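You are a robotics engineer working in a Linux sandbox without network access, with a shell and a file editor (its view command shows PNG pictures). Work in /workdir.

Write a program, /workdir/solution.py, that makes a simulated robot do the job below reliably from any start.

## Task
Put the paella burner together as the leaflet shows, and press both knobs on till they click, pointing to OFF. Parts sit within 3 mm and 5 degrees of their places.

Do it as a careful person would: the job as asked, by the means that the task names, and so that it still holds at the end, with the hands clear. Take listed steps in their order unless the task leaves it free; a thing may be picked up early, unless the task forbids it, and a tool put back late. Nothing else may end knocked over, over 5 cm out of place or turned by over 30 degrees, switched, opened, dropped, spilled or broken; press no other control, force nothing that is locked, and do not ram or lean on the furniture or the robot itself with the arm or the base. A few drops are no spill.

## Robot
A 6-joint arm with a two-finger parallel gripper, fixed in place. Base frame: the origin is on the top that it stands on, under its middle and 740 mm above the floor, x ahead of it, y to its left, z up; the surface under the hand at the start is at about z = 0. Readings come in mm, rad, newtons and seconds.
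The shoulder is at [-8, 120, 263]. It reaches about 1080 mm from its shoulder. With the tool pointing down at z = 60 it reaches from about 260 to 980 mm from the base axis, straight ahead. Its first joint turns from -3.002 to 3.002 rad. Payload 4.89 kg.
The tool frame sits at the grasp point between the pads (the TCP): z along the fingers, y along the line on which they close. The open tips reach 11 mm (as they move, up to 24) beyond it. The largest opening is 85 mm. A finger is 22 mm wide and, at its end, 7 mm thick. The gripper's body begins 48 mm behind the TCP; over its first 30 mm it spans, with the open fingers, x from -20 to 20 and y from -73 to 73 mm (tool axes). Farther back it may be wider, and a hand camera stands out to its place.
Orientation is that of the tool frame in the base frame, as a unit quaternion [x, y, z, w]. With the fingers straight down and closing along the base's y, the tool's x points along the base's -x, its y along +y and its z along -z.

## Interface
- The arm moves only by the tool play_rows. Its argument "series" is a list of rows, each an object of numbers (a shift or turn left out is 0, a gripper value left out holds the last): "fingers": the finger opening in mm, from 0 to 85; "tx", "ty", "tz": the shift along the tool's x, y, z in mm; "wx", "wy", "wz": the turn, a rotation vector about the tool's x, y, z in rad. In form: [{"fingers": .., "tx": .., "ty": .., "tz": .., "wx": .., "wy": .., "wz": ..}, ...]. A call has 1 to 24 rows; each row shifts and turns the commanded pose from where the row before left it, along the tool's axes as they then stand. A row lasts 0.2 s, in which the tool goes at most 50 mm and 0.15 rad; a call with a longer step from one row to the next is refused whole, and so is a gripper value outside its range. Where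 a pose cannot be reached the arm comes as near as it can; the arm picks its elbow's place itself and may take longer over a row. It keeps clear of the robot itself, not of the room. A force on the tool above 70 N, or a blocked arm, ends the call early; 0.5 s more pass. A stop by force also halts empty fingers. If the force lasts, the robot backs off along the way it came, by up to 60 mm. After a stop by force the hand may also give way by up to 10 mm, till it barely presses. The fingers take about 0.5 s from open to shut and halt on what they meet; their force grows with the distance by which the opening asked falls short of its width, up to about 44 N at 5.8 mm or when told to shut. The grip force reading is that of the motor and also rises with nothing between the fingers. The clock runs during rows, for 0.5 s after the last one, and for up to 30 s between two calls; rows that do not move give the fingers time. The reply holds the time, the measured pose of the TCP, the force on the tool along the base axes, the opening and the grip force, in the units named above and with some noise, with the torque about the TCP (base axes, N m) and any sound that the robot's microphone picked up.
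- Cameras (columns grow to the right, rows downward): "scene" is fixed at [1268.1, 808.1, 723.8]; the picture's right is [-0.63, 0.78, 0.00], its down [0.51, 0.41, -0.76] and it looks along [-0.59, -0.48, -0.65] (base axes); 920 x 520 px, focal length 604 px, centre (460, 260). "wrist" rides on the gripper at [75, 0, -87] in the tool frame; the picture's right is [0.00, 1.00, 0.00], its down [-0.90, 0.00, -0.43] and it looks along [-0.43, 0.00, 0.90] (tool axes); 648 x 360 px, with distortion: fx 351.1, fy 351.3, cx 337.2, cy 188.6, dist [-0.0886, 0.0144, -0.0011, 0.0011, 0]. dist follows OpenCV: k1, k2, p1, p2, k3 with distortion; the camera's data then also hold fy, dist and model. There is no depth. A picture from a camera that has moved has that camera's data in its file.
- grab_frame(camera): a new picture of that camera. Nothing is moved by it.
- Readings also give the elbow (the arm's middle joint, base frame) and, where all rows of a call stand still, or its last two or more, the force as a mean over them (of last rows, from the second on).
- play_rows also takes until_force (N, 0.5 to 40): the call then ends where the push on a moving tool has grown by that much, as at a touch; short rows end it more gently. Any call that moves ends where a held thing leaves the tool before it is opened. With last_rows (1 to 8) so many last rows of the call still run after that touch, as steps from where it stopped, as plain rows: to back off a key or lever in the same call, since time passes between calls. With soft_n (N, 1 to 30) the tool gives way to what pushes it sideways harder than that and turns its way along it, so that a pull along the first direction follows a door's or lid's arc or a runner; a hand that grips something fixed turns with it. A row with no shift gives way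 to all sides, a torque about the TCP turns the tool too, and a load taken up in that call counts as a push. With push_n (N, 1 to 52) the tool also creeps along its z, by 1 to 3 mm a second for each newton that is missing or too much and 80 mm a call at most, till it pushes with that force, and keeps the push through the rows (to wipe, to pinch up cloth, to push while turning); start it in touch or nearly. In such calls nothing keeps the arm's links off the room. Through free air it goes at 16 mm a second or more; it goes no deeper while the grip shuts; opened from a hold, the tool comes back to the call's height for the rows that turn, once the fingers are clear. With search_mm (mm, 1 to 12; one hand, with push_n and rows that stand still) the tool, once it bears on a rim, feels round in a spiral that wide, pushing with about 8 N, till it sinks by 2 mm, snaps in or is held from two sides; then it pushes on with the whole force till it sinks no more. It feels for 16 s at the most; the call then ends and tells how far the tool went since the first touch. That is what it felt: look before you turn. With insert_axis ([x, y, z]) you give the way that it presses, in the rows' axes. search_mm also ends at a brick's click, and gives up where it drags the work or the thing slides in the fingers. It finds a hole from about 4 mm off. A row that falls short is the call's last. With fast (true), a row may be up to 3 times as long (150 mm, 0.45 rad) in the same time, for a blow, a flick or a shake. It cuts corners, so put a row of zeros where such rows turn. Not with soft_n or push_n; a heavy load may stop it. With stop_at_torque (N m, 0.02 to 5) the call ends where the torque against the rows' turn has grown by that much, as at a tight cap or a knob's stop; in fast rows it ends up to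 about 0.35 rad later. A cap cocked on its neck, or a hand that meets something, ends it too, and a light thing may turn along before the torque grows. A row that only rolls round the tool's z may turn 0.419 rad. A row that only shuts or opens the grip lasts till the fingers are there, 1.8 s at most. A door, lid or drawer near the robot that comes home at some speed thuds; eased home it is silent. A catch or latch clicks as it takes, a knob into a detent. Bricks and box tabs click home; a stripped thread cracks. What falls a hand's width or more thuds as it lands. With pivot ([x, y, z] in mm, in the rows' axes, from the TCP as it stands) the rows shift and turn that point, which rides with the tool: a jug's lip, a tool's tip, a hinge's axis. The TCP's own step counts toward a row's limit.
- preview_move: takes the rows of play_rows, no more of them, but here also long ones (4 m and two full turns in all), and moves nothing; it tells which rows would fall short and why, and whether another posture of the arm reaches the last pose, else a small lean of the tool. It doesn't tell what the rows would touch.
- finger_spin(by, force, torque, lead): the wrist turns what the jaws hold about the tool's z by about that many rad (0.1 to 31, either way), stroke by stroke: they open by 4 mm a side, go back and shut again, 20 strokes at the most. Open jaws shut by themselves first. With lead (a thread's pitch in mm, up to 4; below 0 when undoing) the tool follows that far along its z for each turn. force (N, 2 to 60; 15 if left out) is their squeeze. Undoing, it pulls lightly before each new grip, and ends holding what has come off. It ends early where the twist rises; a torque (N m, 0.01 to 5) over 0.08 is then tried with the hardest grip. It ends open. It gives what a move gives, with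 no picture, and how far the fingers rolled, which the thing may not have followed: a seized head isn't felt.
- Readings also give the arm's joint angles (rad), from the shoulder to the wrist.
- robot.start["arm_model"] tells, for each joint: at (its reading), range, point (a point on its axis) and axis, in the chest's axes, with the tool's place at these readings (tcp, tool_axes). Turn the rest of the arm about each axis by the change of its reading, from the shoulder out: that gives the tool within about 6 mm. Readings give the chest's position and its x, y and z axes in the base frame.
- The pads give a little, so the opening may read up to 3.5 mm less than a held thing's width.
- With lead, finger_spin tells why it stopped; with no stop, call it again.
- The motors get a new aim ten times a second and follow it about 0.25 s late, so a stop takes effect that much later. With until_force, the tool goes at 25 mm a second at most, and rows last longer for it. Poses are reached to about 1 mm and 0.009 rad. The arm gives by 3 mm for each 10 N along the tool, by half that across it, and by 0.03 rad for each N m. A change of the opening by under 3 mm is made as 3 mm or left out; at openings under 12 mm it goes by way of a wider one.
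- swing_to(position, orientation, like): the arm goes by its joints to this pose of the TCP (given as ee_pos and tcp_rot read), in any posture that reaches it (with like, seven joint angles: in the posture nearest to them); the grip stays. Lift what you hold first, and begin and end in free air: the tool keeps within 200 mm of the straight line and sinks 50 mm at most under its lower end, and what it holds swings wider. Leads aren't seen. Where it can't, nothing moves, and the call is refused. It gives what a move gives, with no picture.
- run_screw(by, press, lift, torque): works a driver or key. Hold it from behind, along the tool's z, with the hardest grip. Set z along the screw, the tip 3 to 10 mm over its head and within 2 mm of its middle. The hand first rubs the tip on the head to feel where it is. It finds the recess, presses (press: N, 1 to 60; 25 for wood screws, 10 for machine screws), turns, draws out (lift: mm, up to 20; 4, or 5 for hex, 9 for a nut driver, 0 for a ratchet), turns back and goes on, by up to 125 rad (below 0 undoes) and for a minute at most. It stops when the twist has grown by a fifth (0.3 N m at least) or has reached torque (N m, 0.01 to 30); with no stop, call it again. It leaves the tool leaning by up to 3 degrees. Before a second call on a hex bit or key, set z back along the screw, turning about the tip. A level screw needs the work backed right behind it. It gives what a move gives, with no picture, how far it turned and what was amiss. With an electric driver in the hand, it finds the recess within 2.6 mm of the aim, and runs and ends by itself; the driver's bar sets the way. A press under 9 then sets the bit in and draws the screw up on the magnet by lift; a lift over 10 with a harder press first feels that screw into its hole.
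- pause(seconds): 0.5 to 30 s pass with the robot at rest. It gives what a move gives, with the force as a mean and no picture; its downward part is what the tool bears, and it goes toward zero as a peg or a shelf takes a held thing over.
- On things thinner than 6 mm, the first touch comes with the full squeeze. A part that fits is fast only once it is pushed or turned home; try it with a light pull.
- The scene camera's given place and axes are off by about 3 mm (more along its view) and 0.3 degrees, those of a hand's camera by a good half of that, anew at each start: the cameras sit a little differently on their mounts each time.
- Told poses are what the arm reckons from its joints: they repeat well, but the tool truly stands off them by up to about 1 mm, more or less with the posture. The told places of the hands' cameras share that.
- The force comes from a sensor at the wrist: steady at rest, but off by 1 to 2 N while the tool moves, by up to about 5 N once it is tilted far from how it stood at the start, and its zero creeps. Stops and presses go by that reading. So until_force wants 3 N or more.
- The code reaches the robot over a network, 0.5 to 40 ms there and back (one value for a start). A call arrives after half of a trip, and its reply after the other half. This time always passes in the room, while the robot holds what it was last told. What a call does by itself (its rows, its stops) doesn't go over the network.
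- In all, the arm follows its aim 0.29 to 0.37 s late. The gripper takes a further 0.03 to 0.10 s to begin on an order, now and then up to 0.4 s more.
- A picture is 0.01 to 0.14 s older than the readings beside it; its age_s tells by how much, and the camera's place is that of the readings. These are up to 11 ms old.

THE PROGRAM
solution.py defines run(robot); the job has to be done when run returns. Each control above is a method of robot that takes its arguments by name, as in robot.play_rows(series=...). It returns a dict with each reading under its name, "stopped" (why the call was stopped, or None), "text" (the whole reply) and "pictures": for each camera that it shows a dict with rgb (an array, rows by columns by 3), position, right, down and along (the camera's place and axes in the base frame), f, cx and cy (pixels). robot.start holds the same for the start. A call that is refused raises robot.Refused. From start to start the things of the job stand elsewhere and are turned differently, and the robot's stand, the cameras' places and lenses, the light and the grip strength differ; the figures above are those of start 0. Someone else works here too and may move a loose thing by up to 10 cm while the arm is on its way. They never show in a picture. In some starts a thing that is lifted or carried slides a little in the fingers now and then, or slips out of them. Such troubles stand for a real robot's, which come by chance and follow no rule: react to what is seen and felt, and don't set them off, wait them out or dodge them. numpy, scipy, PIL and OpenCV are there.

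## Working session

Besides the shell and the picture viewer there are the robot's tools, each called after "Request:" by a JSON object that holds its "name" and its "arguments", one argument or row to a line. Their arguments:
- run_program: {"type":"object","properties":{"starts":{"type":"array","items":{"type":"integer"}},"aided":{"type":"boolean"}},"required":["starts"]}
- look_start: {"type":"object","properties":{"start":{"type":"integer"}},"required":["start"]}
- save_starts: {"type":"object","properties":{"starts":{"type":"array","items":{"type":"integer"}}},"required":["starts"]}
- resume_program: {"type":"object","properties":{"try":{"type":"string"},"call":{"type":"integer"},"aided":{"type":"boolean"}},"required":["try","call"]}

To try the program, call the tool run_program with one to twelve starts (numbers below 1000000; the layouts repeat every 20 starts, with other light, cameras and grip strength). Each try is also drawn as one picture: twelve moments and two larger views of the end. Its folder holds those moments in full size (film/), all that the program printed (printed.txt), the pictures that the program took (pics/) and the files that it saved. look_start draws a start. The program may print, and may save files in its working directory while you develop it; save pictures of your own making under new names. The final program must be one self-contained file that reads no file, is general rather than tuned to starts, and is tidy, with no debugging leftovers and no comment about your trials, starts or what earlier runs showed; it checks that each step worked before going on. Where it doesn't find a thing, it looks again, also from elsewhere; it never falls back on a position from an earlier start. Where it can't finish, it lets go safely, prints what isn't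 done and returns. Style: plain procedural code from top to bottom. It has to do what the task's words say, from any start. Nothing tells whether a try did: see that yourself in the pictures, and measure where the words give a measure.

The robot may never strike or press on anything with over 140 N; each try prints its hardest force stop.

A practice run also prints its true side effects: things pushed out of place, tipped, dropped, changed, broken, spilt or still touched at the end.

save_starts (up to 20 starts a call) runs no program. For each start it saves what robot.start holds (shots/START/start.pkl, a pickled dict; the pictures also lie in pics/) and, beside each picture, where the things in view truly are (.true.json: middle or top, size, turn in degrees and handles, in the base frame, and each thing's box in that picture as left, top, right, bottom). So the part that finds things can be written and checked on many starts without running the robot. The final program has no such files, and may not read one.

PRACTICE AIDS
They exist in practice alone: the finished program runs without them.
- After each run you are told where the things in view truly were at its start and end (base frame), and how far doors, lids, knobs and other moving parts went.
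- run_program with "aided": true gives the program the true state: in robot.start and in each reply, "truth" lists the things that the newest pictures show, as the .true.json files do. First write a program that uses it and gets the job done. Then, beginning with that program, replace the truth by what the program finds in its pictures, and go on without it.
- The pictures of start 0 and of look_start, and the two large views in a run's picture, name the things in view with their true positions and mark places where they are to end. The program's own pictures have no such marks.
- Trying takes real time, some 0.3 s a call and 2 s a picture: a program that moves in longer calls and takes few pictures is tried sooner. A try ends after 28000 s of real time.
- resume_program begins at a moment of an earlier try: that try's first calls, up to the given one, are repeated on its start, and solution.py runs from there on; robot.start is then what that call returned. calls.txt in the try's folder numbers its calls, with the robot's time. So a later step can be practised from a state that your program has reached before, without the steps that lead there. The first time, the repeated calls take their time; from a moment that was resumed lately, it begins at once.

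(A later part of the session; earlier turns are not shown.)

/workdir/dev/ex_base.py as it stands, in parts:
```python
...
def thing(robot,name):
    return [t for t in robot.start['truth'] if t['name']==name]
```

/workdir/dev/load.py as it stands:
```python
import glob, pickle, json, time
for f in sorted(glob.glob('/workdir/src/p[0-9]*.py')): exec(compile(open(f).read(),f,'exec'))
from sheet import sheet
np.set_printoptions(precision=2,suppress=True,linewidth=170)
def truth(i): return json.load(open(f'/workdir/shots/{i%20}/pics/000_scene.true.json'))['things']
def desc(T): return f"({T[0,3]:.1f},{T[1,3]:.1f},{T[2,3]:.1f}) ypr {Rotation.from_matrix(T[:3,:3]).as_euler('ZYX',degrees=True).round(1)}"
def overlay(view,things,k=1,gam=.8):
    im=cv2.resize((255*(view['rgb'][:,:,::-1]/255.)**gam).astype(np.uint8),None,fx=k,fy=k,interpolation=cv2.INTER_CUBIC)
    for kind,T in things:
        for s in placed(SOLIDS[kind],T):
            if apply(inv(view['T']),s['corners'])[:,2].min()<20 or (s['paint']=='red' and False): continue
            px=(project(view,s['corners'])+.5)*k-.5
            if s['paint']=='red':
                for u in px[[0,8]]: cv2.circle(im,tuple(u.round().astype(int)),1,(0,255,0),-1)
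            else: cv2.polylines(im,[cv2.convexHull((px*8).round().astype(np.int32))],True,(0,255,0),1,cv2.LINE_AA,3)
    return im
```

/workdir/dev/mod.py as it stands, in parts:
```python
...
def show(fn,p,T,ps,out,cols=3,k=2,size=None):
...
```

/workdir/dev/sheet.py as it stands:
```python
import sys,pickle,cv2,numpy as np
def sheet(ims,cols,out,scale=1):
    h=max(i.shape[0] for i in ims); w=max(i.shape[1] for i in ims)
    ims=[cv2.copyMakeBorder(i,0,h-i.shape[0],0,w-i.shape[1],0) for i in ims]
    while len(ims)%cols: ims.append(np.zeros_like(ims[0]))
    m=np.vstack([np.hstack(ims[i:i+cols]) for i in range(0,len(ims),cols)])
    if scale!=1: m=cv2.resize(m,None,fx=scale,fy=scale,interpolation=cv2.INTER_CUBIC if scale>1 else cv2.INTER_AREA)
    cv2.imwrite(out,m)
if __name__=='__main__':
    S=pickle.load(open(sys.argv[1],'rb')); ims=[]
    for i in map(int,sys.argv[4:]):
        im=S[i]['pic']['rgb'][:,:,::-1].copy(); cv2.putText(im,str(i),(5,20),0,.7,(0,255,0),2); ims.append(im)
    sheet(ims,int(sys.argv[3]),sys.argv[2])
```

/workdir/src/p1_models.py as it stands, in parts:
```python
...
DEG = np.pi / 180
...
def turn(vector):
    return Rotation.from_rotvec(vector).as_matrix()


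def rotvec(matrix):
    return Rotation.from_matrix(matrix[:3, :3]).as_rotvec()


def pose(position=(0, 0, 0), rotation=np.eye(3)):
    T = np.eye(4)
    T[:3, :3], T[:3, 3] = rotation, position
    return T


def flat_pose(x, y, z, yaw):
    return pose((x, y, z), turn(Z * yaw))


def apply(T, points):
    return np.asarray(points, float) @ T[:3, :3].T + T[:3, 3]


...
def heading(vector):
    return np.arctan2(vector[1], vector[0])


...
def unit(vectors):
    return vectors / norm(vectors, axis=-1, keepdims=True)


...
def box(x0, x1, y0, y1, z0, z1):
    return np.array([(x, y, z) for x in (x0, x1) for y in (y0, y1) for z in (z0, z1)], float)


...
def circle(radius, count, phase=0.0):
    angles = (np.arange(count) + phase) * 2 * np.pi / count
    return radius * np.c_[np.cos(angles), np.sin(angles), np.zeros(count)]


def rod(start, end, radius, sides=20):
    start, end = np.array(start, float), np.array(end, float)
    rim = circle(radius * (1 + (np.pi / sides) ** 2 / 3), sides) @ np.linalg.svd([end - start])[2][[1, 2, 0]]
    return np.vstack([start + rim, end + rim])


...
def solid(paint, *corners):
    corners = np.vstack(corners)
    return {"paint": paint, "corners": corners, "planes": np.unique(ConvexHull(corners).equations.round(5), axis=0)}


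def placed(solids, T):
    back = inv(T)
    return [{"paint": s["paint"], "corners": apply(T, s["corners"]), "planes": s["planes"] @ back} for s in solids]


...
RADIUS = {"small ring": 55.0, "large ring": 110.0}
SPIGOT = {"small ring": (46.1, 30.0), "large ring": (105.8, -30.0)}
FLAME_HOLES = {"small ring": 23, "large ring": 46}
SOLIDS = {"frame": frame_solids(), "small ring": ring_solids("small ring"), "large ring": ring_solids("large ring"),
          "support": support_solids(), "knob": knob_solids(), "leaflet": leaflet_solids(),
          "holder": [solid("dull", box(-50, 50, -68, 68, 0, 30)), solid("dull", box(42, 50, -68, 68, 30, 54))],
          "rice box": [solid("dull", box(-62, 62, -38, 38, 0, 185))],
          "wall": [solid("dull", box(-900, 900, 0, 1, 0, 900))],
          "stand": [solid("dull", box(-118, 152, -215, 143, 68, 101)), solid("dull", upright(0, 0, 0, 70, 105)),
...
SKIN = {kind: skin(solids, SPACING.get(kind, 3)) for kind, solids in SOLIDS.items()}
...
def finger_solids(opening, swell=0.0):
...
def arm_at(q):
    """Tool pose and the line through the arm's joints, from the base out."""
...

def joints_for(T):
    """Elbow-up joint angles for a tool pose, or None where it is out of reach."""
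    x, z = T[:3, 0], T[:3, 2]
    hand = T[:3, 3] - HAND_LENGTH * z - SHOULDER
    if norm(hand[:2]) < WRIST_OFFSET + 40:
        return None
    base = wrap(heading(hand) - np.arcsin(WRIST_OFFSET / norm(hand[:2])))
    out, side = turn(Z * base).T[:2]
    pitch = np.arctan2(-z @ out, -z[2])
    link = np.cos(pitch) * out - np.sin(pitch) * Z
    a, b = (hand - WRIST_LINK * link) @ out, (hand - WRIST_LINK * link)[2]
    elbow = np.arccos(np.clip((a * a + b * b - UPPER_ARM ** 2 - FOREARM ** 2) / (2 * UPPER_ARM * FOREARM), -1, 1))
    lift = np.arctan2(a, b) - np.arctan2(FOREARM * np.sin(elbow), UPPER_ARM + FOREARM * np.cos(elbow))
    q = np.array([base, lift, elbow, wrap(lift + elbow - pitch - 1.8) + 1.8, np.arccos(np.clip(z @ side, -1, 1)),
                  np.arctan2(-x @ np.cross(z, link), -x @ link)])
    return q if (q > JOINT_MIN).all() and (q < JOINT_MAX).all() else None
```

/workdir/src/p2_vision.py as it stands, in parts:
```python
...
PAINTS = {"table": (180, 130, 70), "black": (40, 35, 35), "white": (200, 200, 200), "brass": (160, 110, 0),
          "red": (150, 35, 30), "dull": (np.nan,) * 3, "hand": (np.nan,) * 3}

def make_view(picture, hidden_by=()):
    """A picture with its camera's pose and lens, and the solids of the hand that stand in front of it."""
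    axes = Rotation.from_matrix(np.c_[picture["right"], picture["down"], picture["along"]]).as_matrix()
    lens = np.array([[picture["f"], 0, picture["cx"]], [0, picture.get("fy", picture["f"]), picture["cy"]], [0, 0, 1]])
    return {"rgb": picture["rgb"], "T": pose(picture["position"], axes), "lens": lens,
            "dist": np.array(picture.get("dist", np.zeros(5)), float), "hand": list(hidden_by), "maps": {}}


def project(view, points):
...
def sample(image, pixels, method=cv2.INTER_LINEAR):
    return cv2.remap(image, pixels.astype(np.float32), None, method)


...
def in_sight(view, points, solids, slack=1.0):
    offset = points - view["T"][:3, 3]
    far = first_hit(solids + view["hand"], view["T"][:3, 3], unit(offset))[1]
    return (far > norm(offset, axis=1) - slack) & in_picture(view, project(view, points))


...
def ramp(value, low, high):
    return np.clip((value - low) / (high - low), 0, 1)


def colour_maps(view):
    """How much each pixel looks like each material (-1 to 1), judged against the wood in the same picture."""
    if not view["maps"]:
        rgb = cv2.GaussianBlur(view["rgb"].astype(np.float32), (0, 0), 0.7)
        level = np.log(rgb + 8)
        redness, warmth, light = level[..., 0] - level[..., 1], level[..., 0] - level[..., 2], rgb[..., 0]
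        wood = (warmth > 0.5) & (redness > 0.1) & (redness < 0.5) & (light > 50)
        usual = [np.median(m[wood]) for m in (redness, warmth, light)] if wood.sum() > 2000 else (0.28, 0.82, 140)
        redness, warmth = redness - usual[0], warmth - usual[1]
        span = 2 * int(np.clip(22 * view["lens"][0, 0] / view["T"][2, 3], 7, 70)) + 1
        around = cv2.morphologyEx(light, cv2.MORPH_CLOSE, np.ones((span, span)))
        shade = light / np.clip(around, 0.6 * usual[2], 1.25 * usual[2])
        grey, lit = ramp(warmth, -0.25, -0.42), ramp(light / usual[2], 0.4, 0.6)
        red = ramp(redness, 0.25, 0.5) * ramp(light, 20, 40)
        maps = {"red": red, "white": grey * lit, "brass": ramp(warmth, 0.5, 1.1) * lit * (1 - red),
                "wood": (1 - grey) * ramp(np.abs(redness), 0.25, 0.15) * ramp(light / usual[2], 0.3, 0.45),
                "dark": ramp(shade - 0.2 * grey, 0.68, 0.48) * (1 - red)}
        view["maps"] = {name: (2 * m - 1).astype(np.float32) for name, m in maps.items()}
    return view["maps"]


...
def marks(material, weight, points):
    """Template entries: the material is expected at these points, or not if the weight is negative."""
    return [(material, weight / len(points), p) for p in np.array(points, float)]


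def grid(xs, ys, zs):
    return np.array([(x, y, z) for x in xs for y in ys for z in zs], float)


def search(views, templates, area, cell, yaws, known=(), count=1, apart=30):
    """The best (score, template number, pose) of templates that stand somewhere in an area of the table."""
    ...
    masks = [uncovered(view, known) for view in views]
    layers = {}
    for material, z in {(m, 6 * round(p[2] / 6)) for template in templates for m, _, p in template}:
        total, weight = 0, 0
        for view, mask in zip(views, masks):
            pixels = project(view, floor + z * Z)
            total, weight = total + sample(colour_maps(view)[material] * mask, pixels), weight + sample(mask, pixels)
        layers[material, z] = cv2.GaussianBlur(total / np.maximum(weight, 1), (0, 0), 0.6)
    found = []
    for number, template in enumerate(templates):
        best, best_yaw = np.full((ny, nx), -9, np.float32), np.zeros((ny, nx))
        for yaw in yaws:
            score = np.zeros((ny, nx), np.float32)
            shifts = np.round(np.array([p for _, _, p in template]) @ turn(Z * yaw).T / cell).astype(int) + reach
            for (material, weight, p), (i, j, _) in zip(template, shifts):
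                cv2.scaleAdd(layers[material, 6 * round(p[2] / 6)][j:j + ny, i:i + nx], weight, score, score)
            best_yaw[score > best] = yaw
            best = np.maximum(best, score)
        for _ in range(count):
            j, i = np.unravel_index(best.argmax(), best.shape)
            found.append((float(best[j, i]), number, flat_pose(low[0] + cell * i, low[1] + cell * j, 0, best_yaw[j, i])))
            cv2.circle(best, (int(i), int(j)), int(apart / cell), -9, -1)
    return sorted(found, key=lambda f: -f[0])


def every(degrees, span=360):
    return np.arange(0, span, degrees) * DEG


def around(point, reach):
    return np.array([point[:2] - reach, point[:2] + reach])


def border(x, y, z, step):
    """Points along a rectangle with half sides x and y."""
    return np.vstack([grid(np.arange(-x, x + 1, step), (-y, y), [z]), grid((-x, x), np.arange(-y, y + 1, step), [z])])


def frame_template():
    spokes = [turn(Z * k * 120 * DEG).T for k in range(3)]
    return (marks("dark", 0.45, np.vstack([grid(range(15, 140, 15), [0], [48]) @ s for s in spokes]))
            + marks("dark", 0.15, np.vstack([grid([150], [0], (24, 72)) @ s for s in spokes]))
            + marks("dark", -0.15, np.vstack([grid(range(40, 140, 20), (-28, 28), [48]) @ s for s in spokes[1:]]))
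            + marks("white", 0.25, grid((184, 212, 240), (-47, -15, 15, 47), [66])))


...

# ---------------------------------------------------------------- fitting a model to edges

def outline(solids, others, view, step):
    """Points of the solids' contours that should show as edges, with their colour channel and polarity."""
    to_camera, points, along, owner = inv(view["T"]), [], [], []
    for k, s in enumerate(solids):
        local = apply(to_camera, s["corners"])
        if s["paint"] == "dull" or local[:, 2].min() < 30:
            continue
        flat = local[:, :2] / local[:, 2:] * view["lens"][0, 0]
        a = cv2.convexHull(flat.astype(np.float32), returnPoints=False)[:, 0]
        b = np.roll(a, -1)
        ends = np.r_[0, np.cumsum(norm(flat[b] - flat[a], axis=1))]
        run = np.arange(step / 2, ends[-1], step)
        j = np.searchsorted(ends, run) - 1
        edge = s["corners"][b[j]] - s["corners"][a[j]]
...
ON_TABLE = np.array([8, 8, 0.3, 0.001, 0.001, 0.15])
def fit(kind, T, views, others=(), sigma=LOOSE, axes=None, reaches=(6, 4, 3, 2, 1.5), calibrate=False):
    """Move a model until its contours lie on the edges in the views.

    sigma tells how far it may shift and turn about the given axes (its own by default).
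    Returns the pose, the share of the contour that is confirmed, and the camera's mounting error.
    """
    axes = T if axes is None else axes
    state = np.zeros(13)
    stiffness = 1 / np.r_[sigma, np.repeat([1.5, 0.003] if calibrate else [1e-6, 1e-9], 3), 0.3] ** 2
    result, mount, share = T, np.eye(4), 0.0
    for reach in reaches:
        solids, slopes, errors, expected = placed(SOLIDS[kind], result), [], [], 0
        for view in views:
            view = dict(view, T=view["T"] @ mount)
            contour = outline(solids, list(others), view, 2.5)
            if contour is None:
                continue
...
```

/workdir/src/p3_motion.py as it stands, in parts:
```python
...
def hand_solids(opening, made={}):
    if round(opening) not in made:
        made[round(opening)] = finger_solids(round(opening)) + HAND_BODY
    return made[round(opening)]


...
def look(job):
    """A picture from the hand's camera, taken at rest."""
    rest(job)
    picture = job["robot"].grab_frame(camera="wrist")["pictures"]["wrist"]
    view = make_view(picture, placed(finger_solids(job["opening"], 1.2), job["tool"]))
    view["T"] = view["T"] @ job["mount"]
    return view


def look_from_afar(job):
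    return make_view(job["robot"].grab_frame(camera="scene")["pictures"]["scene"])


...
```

View /tmp/a.png

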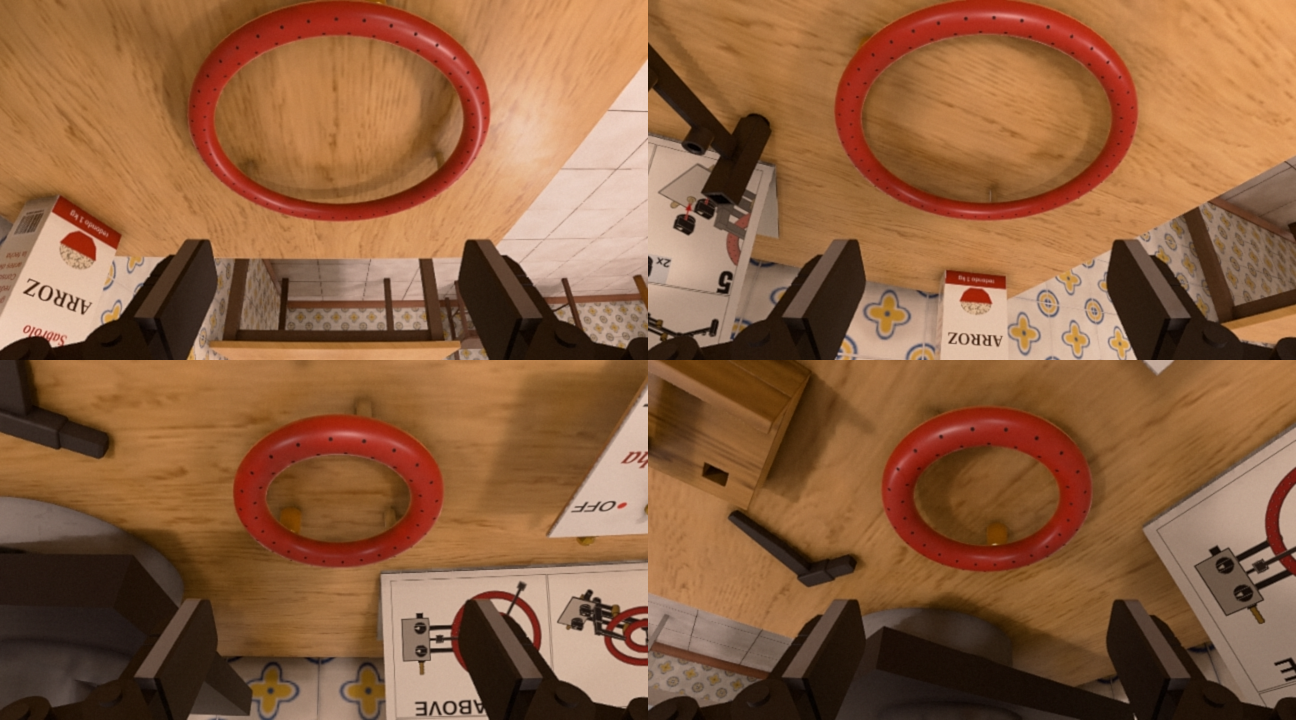

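```bash
cd /workdir && cat > dev/t.py <<'E'
exec(open('load.py').read())
for i in range(20):
    T=truth(i)
    import os
    W=json.load(open(f'/workdir/shots/{i}/pics/000_wrist.true.json'))['things']
    h=[t for t in T+W if 'holder' in t['name']][:1]
    print(i,[ (t['centre'][:2],t['yaw']) for t in h],[(t['centre'][2],t['tilt']) for t in T if 'pan support' in t['name']])
ims=[]
for s in (3,6):
    d=pickle.load(open(f'../runs/006_start{s}/survey.pkl','rb'))
    for k in ((3,4) if s==3 else (0,1)):
        v=d['views'][k]; m=colour_maps(v)
        light=cv2.GaussianBlur(v['rgb'][...,0].astype(np.float32),(0,0),1.0)
        base=cv2.medianBlur(v['rgb'][...,0].copy(),151).astype(np.float32)
        ims+=[np.dstack([np.clip((m['dark']+1)*127,0,255)]*3).astype(np.uint8),np.dstack([np.clip((light/base-.5)*350,0,255)]*3).astype(np.uint8)]
sheet(ims,4,'/tmp/a.png',.75)
E
cd dev; python t.py
```

```text
0 [([215.0, 365.0], 180.0)] [(7.0, 32), (6.0, 90), (35.0, 0)]
1 [([215.0, 315.0], -180.0)] [(35.0, 0), (7.0, 32), (6.0, 90)]
2 [([237.0, 314.0], -178.0)] [(6.0, 90), (7.0, 32), (35.0, 0)]
3 [] [(-13.0, 0), (6.0, 90), (6.0, 90)]
4 [] [(6.0, 90), (35.0, 0), (6.0, 90)]
5 [([215.0, 315.0], -180.0)] [(35.0, 0), (35.0, 0), (6.0, 90)]
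6 [([415.0, -65.0], 90.0)] [(6.0, 90), (6.0, 90), (6.0, 90)]
7 [([414.0, -115.0], 90.0)] [(7.0, 32), (35.0, 0), (35.0, 0)]
8 [] [(34.0, 7), (7.0, 32), (35.0, 0)]
9 [([220.0, 316.0], 177.0)] [(6.0, 90), (35.0, 0), (6.0, 90)]
10 [] [(6.0, 90), (6.0, 90), (35.0, 0)]
11 [([215.0, 365.0], -180.0)] [(35.0, 0), (6.0, 90), (6.0, 90)]
12 [] [(6.0, 90), (6.0, 90), (35.0, 0)]
13 [] [(6.0, 90), (35.0, 0), (7.0, 32)]
14 [([215.0, 315.0], -180.0)] [(6.0, 90), (35.0, 10), (6.0, 90)]
15 [] [(6.0, 90), (6.0, 90), (6.0, 90)]
16 [] [(6.0, 90), (7.0, 32), (35.0, 0)]
17 [([232.0, 309.0], 179.0)] [(6.0, 90), (35.0, 0), (6.0, 90)]
18 [] [(35.0, 0), (35.0, 0), (6.0, 90)]
19 [([215.0, 315.0], 180.0)] [(6.0, 90), (6.0, 90), (35.0, 0)]
```

View /tmp/a.png

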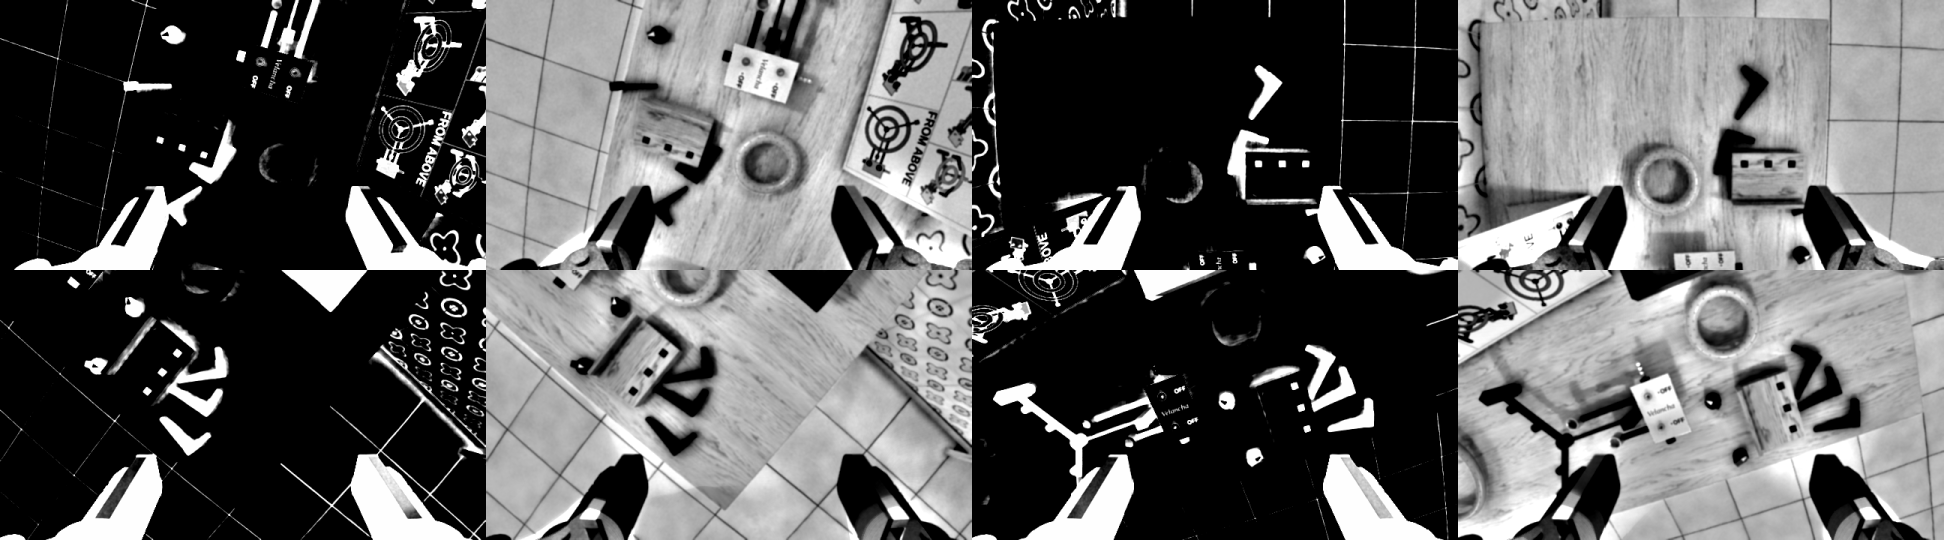

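```bash
cd /workdir && python - <<'E'
import re
p='src/p2_vision.py'; s=open(p).read()
s=s.replace('''                "dark": ramp(shade - 0.2 * grey, 0.68, 0.48) * (1 - red)}''','''                "dark": ramp(shade - 0.2 * grey, 0.68, 0.48) * (1 - red),
                "dim": ramp(light / np.maximum(cv2.medianBlur(view["rgb"][..., 0].copy(), 151), 1), 1.0, 0.7)}''')
# templates move to the finding part
a=s.index('def frame_template'); b=s.index('# ---------------------------------------------------------------- fitting')
s=s[:a]+s[b:]
open(p,'w').write(s)
p='src/p1_models.py'; s=open(p).read()
s=s.replace('''"holder": [solid("dull", box(-50, 50, -68, 68, 0, 30)), solid("dull", box(42, 50, -68, 68, 30, 54))],''',
'''"holder": [solid("wood", box(-50, 50, -68, 68, 0, 30)), solid("wood", box(42, 50, -68, 68, 30, 54))]
          + [solid("black", box(-36.7, -23.3, y - 6.7, y + 6.7, 29, 30.05)) for y in (-45, 0, 45)],''')
s=s.replace('''def joints_for(T):''','''def arm_solids(q):
    line = arm_at(q)[1]
    return [solid("hand", rod(a - 40 * unit(b - a), b + 40 * unit(b - a), radius, 8))
            for a, b, radius in zip(line, line[1:], (80, 70, 65, 65, 50, 50, 50))]


def joints_for(T):''')
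open(p,'w').write(s)
p='src/p2_vision.py'; s=open(p).read()
s=s.replace('''"red": (150, 35, 30), "dull"''','''"red": (150, 35, 30), "wood": (150, 105, 55), "dull"''')
s=s.replace('''if s["paint"] == "dull" or local''','''if s["paint"] in ("dull", "wood") or local''')
open(p,'w').write(s)
p='src/p3_motion.py'; s=open(p).read()
s=s.replace('''placed(finger_solids(job["opening"], 1.2), job["tool"]))''','''placed(finger_solids(job["opening"], 1.2), job["tool"]) + arm_solids(job["joints"])[:4])''')
s=s.replace('''    return make_view(job["robot"].grab_frame(camera="scene")["pictures"]["scene"])''','''    picture = job["robot"].grab_frame(camera="scene")["pictures"]["scene"]
    return make_view(picture, placed(hand_solids(job["opening"]), job["tool"]) + arm_solids(job["joints"]))''')
open(p,'w').write(s)
E
cat > src/p4_finding.py <<'E'
# ---------------------------------------------------------------- what things look like

def frame_template():
    spokes = [turn(Z * k * 120 * DEG).T for k in range(3)]
    return (marks("dark", 0.45, np.vstack([grid(range(15, 140, 15), [0], [48]) @ s for s in spokes]))
            + marks("dark", 0.15, np.vstack([grid([150], [0], (24, 72)) @ s for s in spokes]))
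            + marks("dark", -0.15, np.vstack([grid(range(40, 140, 20), (-28, 28), [48]) @ s for s in spokes[1:]]))
            + marks("white", 0.25, grid((184, 212, 240), (-47, -15, 15, 47), [66])))


def leaflet_template():
    face = np.vstack([grid(range(-200, 201, 40), [3], [6]), [(x, 0.537 * z, z) for x in (-202, 202) for z in (30, 60, 120, 180, 240)]])
    return (marks("white", 0.5, face) + marks("wood", 0.3, grid(range(-200, 201, 40), [-10], [0]))
            + marks("wood", 0.2, grid((-222, 222), (-6, 2), [0])))


def holder_template():
    return (marks("dark", 0.3, grid((-33, -27), (-48, -42, -3, 3, 42, 48), [30]))
            + marks("dark", -0.15, grid((-43, -30, -17), (-60, -22, 22, 60), [30]))
            + marks("wood", 0.15, grid((0, 25), (-60, -22, 22, 60), [30]))
            + marks("dim", 0.25, border(48, 66, 12, 12)) + marks("dim", -0.15, border(66, 84, 0, 12)))


def ring_template(name, T):
    radius = RADIUS[name]
    beside = np.vstack([circle(radius - 17, 12), circle(radius + 17, 12)])
    return marks("red", 0.6, apply(T, circle(radius, 24) + 30 * Z)) + marks("red", -0.4, apply(T, beside + 30 * Z))


def dark_template(kind, T, core, white=()):
    """A black part in pose T: dark at its core, and not dark a little way outside its plan."""
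    core, body = apply(T, core), apply(T, SKIN[kind])
    outside = (core[:, None] + np.vstack([circle(r, 8) for r in (10, 15, 20)])).reshape(-1, 3)
    away = cKDTree(body[:, :2]).query(outside[:, :2])[0]
    outside = outside[(away > 5) & (away < 11)]
    outside = outside[np.unique(np.round(outside[:, :2] / 11), axis=0, return_index=True)[1]]
    spot = 0.2 if len(white) else 0
    return (marks("dark", 0.55 - spot / 2, core) + marks("dark", spot / 2 - 0.45, outside)
            + (marks("white", spot, apply(T, white)) if spot else []))


def support_template(T):
    core = np.vstack([grid([0], [0], (-18, -9)), grid((-3, 3), (-3, 3), (4, 16, 29)), grid(range(14, 50, 10), [0], (22, 30)),
                      grid(range(53, 84, 7), [0], [30])])
    return dark_template("support", T, core)


def knob_template(T):
    core = np.vstack([circle(11, 8)[1:] + 5 * Z, grid((-9, -3), [0], [20])])
    return dark_template("knob", T, core, [(4, -1, 24), (4, 1, 24), (8, 0, 24)] if T[2, 2] > 0.9 else ())


# The ways in which a thing may rest, each with its template.
ON_SIDE = [pose((0, 0, 8), turn(Y * 2.9 * DEG) @ turn(X * side * 90 * DEG)) for side in (1, -1)]
RESTS = {"support": ON_SIDE + [pose((0, 0, 22.8), turn(Y * 32 * DEG)), pose((0, 0, 30)), pose((0, 0, -18)), pose((0, 0, 34), turn(X * np.pi))],
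         "knob": [np.eye(4)]}
TEMPLATES = {"support": [support_template(T) for T in RESTS["support"]], "knob": [knob_template(T) for T in RESTS["knob"]],
             "frame": [frame_template()], "leaflet": [leaflet_template()], "holder": [holder_template()],
             "small ring": [ring_template("small ring", np.eye(4))], "large ring": [ring_template("large ring", np.eye(4))],
             "table": [marks("wood", 0.6, np.vstack([border(635, 335, 0, 50), border(400, 150, 0, 100)]))
                       + marks("wood", -0.4, border(670, 370, 0, 50))],
             "rice box": [marks("white", 0.45, grid((-45, 0, 45), (-20, 20), [180])) + marks("wood", 0.2, border(100, 75, 0, 25))
                          + marks("wood", -0.35, grid((-45, 0, 45), (-20, 20), (12, 60, 120)))]}
E
cat > dev/t.py <<'E'
exec(open('load.py').read())
ims=[]
for s in (3,6):
    d=pickle.load(open(f'../runs/006_start{s}/survey.pkl','rb'))
    V=d['views']; W=V[:5]
    t=time.time()
    F,share,mount=fit('frame',d['F'],d['cal'],sigma=np.array([8,8,3,.003,.003,.1]),calibrate=True)
    print('frame',desc(F),share,mount[:3,3],rotvec(mount)*1e3,time.time()-t)
    for v in W: v['T']=v['T']@mount
    known=SOLIDS['stand']+placed(SOLIDS['frame'],F)+placed(SOLIDS['leaflet'],d['L'])
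    area=apply(d['table'],border(660,360,0,660))
    out=[]
    for kind,cell,yaws,n in (('small ring',4,[0],2),('large ring',4,[0],2),('holder',3,every(4),2),('rice box',8,every(15,180),2),('knob',2.5,every(20),4),('support',3,every(6),4)):
        t=time.time()
        r=search(W if kind!='rice box' else V,TEMPLATES[kind],area,cell,yaws,known,n,25)
        print(kind,round(time.time()-t,1),[(round(a,2),b,T[:2,3].round().tolist(),round(heading(T[:3,0])/DEG)) for a,b,T in r[:9]])
    print([(t['name'][:9],t['centre'],t['yaw']) for t in truth(s)])
E
cd dev; python t.py
```

```text
frame (511.5,-160.2,-1.3) ypr [3.4 0.1 0.1] 0.9129511677282378 [-1.57 -2.41 -0.87] [ 0.6  -1.49  0.28] 0.2788221836090088
small ring 0.2 [(0.96, 0, [880.0, -72.0], 0), (0.15, 0, [104.0, -164.0], 0)]
large ring 0.1 [(0.9, 0, [260.0, -188.0], 0), (0.06, 0, [64.0, -108.0], 0)]
holder 0.4 [(0.57, 0, [884.0, -265.0], 180), (0.53, 0, [884.0, -220.0], 180)]
rice box 0.2 [(0.75, 0, [-112.0, -276.0], 105), (0.72, 0, [-112.0, -372.0], 105)]
knob 0.2 [(0.93, 0, [633.0, -353.0], 140), (0.91, 0, [720.0, -346.0], -60), (0.7, 0, [1030.0, 332.0], -20), (0.68, 0, [1006.0, 330.0], 20)]
support 0.9 [(0.93, 1, [1085.0, -232.0], 144), (0.87, 5, [833.0, -388.0], 108), (0.81, 2, [815.0, -340.0], -72), (0.79, 5, [1070.0, -247.0], 150), (0.78, 4, [836.0, -385.0], 114), (0.75, 2, [830.0, -388.0], 108), (0.75, 3, [830.0, -385.0], 108), (0.74, 0, [962.0, -220.0], 162), (0.73, 5, [821.0, -352.0], -72)]
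[('burner fr', [590.0, -155.0, 43.0], 3.0), ('small bur', [881.0, -71.0, 20.0], 6.0), ('large bur', [259.0, -190.0, 20.0], -95.0), ('pan suppo', [826.0, -365.0, -13.0], -70.0), ('pan suppo', [1051.0, -215.0, 6.0], -38.0), ('pan suppo', [927.0, -203.0, 6.0], -15.0), ('gas knob', [632.0, -354.0, 12.0], 139.0), ('gas knob', [720.0, -346.0, 12.0], -59.0)]
frame (327.4,-464.3,-1.1) ypr [89.6  0.  -0.1] 0.9134244654749386 [-1.43 -0.25  8.15] [ 1.87 -0.61  0.87] 0.2789158821105957
small ring 0.1 [(0.98, 0, [228.0, -100.0], 0), (0.14, 0, [152.0, -172.0], 0)]
large ring 0.1 [(0.96, 0, [304.0, -820.0], 0), (0.09, 0, [164.0, -84.0], 0)]
holder 0.4 [(0.58, 0, [413.0, -67.0], -88), (0.44, 0, [383.0, 5.0], -176)]
rice box 0.1 [(0.84, 0, [-80.0, -920.0], 90), (0.84, 0, [-48.0, -920.0], 105)]
knob 0.2 [(0.91, 0, [358.0, -166.0], -120), (0.89, 0, [493.0, -153.0], 120), (0.61, 0, [118.0, 264.0], 180), (0.59, 0, [23.0, 264.0], -140)]
support 0.9 [(0.92, 1, [473.0, 98.0], -102), (0.88, 1, [326.0, 26.0], -42), (0.86, 1, [392.0, 68.0], -84), (0.77, 5, [338.0, -37.0], -84), (0.74, 5, [488.0, 89.0], -90), (0.74, 2, [338.0, -31.0], -90), (0.72, 0, [512.0, 95.0], -84), (0.72, 4, [341.0, -40.0], -90), (0.72, 4, [344.0, 47.0], -42)]
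[('burner fr', [328.0, -384.0, 42.0], 90.0), ('small bur', [228.0, -99.0, 20.0], 122.0), ('large bur', [306.0, -819.0, 20.0], 132.0), ('pan suppo', [474.0, 60.0, 6.0], 79.0), ('pan suppo', [406.0, 30.0, 6.0], 96.0), ('pan suppo', [362.0, 6.0, 6.0], 137.0), ('gas knob', [361.0, -166.0, 12.0], -137.0), ('gas knob', [493.0, -152.0, 12.0], 113.0), ('support h', [415.0, -65.0, 27.0], 90.0)]
```

```bash
cd /workdir && python - <<'E'
p='src/p2_vision.py'; s=open(p).read()
s=s.replace('''    found = []
    for number, template in enumerate(templates):''','''    inside = cv2.fillConvexPoly(np.zeros((ny, nx), np.uint8), cv2.convexHull(((area[:, :2] - low) / cell).astype(np.int32)), 1)
    found = []
    for number, template in enumerate(templates):''')
s=s.replace('''        for _ in range(count):
            j, i''','''        best[inside == 0] = -9
        for _ in range(count):
            j, i''')
s=s.replace('''    return np.array([point[:2] - reach, point[:2] + reach])''','''    return circle(reach, 12) + (*point[:2], 0)''')
s=s.replace('''np.repeat([1.5, 0.003] if calibrate else [1e-6, 1e-9], 3), 0.3]''','''[3, 3, 8, 0.005, 0.005, 0.005] if calibrate else np.full(6, 1e-9), 0.3]''')
open(p,'w').write(s)
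p='src/p4_finding.py'; s=open(p).read()
s=s.replace('''         "knob": [np.eye(4)]}''','''         "knob": [np.eye(4)], "small ring": [np.eye(4)], "large ring": [np.eye(4)]}''')
s+='''

# ---------------------------------------------------------------- finding things

def middle_of(thing):
    return apply(thing["T"], SKIN[thing["kind"]].mean(0))


def things_of(job, kind):
    return [thing for thing in job["things"] if thing["kind"] == kind]


def seen_values(views, maps, points, solids):
    """The sum of the maps' values at some points over all views that show them, and the number of those views."""
    total, count = np.zeros(len(points)), np.zeros(len(points))
    for view, image in zip(views, maps):
        seen = in_sight(view, points, solids)
        total, count = total + seen * sample(image, project(view, points)[None])[0], count + seen
    return total, count


def flame_hole_turn(name, T, views, others):
    """The small turn that lays a ring's flame holes on those in the views, and how clearly they show."""
    holes, angles = FLAME_HOLES[name], every(0.25)
    scene, darkness, total, count = placed(SOLIDS[name], T) + others, [], 0, 0
    for view in views:
        red = cv2.GaussianBlur(view["rgb"][..., 0].astype(np.float32), (0, 0), 0.6)
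        darkness.append(1 - red / np.maximum(cv2.morphologyEx(red, cv2.MORPH_CLOSE, np.ones((11, 11))), 1))
    for side in (-1, 1):
        row = circle(RADIUS[name] + side * 3.8, len(angles)) + 38.15 * Z
        values, seen = seen_values(views, darkness, apply(T, row), scene)
        values -= seen * values.sum() / max(seen.sum(), 1)
        total, count = total - side * (values * np.exp(1j * holes * angles)).sum(), count + seen.sum()
    return np.angle(total) / holes, abs(total) / max(count, 200)


def spigot_turn(name, T, views, others):
    """Of the turns that keep the flame holes in place, the one that shows brass at the spigot, and its lead over the next."""
    turns = every(360 / FLAME_HOLES[name])[:FLAME_HOLES[name]]
    spigot = np.vstack([circle(8, 12) + (*SPIGOT[name], z) for z in (3, 7, 11, 15)])
    tube, brass, scores = placed(SOLIDS[name][:-3], T) + others, [], []
    for view in views:
        level = np.log(cv2.GaussianBlur(view["rgb"].astype(np.float32), (0, 0), 0.7) + 8)
        yellow = level[..., 1] - level[..., 2]
        brass.append(ramp(yellow - np.median(yellow[colour_maps(view)["wood"] > 0]), 0.3, 0.8).astype(np.float32))
    values, seen = seen_values(views, brass, np.vstack([apply(T @ flat_pose(0, 0, 0, a), spigot) for a in turns]), tube)
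    scores = values.reshape(len(turns), -1).sum(1) / (seen.reshape(len(turns), -1).sum(1) + 8)
    return turns[scores.argmax()], np.diff(np.sort(scores)[-2:])[0]


def colour_share(kind, T, views, others):
    """How much of a part's visible surface has the part's colour."""
    maps = [colour_maps(view)["red" if kind in RADIUS else "dark"] for view in views]
    points = apply(T, SKIN[kind][::max(len(SKIN[kind]) // 400, 1)])
    values, seen = seen_values(views, maps, points, placed(SOLIDS[kind], T) + others)
    return 0.5 + 0.5 * values.sum() / (seen.sum() + 5)


def candidates(kind, views, area, others, count, guesses=()):
    """Fitted (quality, pose) of the parts of a kind in an area, the best first, none inside another."""
    cell = np.clip(min(view["T"][2, 3] for view in views) / 170, 1.5, 3)
    yaws = every({"support": 5, "knob": 15}.get(kind, 360))
    found = search(views, TEMPLATES[kind], area, cell, yaws, others, count + 1, 25)
    guesses = list(guesses) + [T @ RESTS[kind][n] for score, n, T in found[:6 * count] if score > 0.45]
    fitted = []
    for T in guesses:
        T, share, _ = fit(kind, T, views, others, reaches=(8, 6, 4, 3, 2, 1.5))
        fitted.append((share * colour_share(kind, T, views, others), T))
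    best = []
    for quality, T in sorted(fitted, key=lambda f: -f[0]):
        body = cKDTree(apply(T, SKIN[kind])[:, :2])
        if all((body.query(apply(B, SKIN[kind][::9])[:, :2])[0] < 2).mean() < 0.3 for _, B in best):
            best.append((quality, T))
    return best
'''
open(p,'w').write(s)
E
cat > dev/t.py <<'E'
exec(open('load.py').read())
ims=[]
for s in (3,6):
    d=pickle.load(open(f'../runs/006_start{s}/survey.pkl','rb'))
    V=d['views']; W=V[:5]
    t=time.time()
    F,share,mount=fit('frame',d['F'],d['cal'],sigma=np.array([8,8,3,.003,.003,.1]),calibrate=True)
    print('frame',desc(F),share,mount[:3,3],rotvec(mount)*1e3,time.time()-t)
    for v in W: v['T']=v['T']@mount
    known=SOLIDS['stand']+placed(SOLIDS['frame'],F)+placed(SOLIDS['leaflet'],d['L'])
    area=apply(d['table'],border(660,360,0,20))
    H=search(W,TEMPLATES['holder'],area,3,every(4),known)[0][2]
    H,sh,_=fit('holder',H,W,known,ON_TABLE); print('holder',desc(H),sh)
    print('rice',[(round(a,2),desc(T)) for a,_,T in search(V,TEMPLATES['rice box'],apply(d['table'],border(600,300,0,20)),8,every(15,180),known)])
    known+=placed(SOLIDS['holder'],H)
    for kind,n in (('small ring',1),('large ring',1),('knob',2),('support',3)):
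        t=time.time()
        r=candidates(kind,W,area,known,n)
        print(kind,round(time.time()-t,1),[(round(a,2),desc(T)) for a,T in r[:n+1]])
        if kind in RADIUS:
            T=r[0][1]; a,c=flame_hole_turn(kind,T,W,known); T=T@flat_pose(0,0,0,a); b,l=spigot_turn(kind,T,W,known); T=T@flat_pose(0,0,0,b); print('   ',c,l,desc(T))
        for a,T in r[:n]: known+=placed(SOLIDS[kind],T)
    print([(t['name'][:9],t['centre'],t['yaw']) for t in truth(s)])
E
cd dev; python t.py
```

```text
frame (511.5,-160.2,-1.3) ypr [3.4 0.1 0.1] 0.9127279164453885 [-1.57 -2.42 -0.87] [ 0.55 -1.48  0.27] 0.2860074043273926
holder (885.3,-265.2,-0.1) ypr [180.  -0.  -0.] 0.9772727272727273
rice [(0.71, '(228.0,248.0,0.0) ypr [150.   0.   0.]')]
small ring 0.3 [(np.float64(0.84), '(881.2,-71.3,-1.2) ypr [2.8 0.1 1.2]')]
    0.01085659947893576 0.45270802838980917 (881.2,-71.3,-1.2) ypr [6.4 0.  1.2]
large ring 0.5 [(np.float64(0.82), '(260.4,-190.3,-1.4) ypr [ 1.6 -0.   0.7]')]
    0.018088533765631312 0.2657100370417189 (260.4,-190.3,-1.4) ypr [-95.1   0.7  -0. ]
knob 0.6 [(np.float64(0.85), '(632.2,-354.8,-2.5) ypr [138.2   0.4  -0. ]'), (np.float64(0.73), '(720.0,-347.1,-1.3) ypr [-75.7  -1.3  -5.6]'), (np.float64(0.1), '(1008.3,336.2,4.6) ypr [12.   0.7 -1.2]')]
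support 3.2 [(np.float64(0.8), '(1084.8,-235.1,6.5) ypr [141.6   4.4 -93.4]'), (np.float64(0.69), '(963.3,-218.5,7.2) ypr [164.5   6.7  90.8]'), (np.float64(0.48), '(835.2,-395.0,21.5) ypr [105.5  36.6  -6.2]')]
[('burner fr', [590.0, -155.0, 43.0], 3.0), ('small bur', [881.0, -71.0, 20.0], 6.0), ('large bur', [259.0, -190.0, 20.0], -95.0), ('pan suppo', [826.0, -365.0, -13.0], -70.0), ('pan suppo', [1051.0, -215.0, 6.0], -38.0), ('pan suppo', [927.0, -203.0, 6.0], -15.0), ('gas knob', [632.0, -354.0, 12.0], 139.0), ('gas knob', [720.0, -346.0, 12.0], -59.0)]
frame (327.3,-464.3,-1.2) ypr [89.6  0.  -0.1] 0.9137598597721297 [-1.41 -0.3   8.24] [ 1.86 -0.74  1.03] 0.29250049591064453
holder (414.6,-66.4,-0.1) ypr [-90.1  -0.   -0. ] 1.0
rice [(0.85, '(-68.0,-916.0,0.0) ypr [90.  0.  0.]')]
small ring 0.3 [(np.float64(0.86), '(226.8,-100.0,0.1) ypr [-4.8  1.6 -0.4]')]
    0.015292135191528536 0.062261043325158874 (226.8,-100.0,0.1) ypr [59.8  1.1  1.3]
large ring 0.5 [(np.float64(0.83), '(305.1,-819.9,-1.1) ypr [-1.  -0.1  0.1]')]
    0.014543684710624788 0.4879232493764512 (305.1,-819.9,-1.1) ypr [131.5  -0.   -0.1]
knob 0.6 [(np.float64(0.86), '(492.8,-152.7,-0.5) ypr [114.1  -0.8  -0.1]'), (np.float64(0.85), '(360.5,-166.8,-0.8) ypr [-136.8    0.4    0.4]'), (np.float64(0.18), '(118.2,263.0,-0.5) ypr [165.3   0.6  -2.8]')]
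support 3.0 [(np.float64(0.91), '(396.5,66.8,8.2) ypr [-84.3   1.6 -91.9]'), (np.float64(0.87), '(476.1,97.5,8.1) ypr [-100.9    2.4  -91.8]'), (np.float64(0.85), '(329.4,27.0,7.7) ypr [-42.9   2.9 -90.1]'), (np.float64(0.16), '(121.1,259.7,-17.2) ypr [81.9 -6.  -1.1]')]
[('burner fr', [328.0, -384.0, 42.0], 90.0), ('small bur', [228.0, -99.0, 20.0], 122.0), ('large bur', [306.0, -819.0, 20.0], 132.0), ('pan suppo', [474.0, 60.0, 6.0], 79.0), ('pan suppo', [406.0, 30.0, 6.0], 96.0), ('pan suppo', [362.0, 6.0, 6.0], 137.0), ('gas knob', [361.0, -166.0, 12.0], -137.0), ('gas knob', [493.0, -152.0, 12.0], 113.0), ('support h', [415.0, -65.0, 27.0], 90.0)]
```

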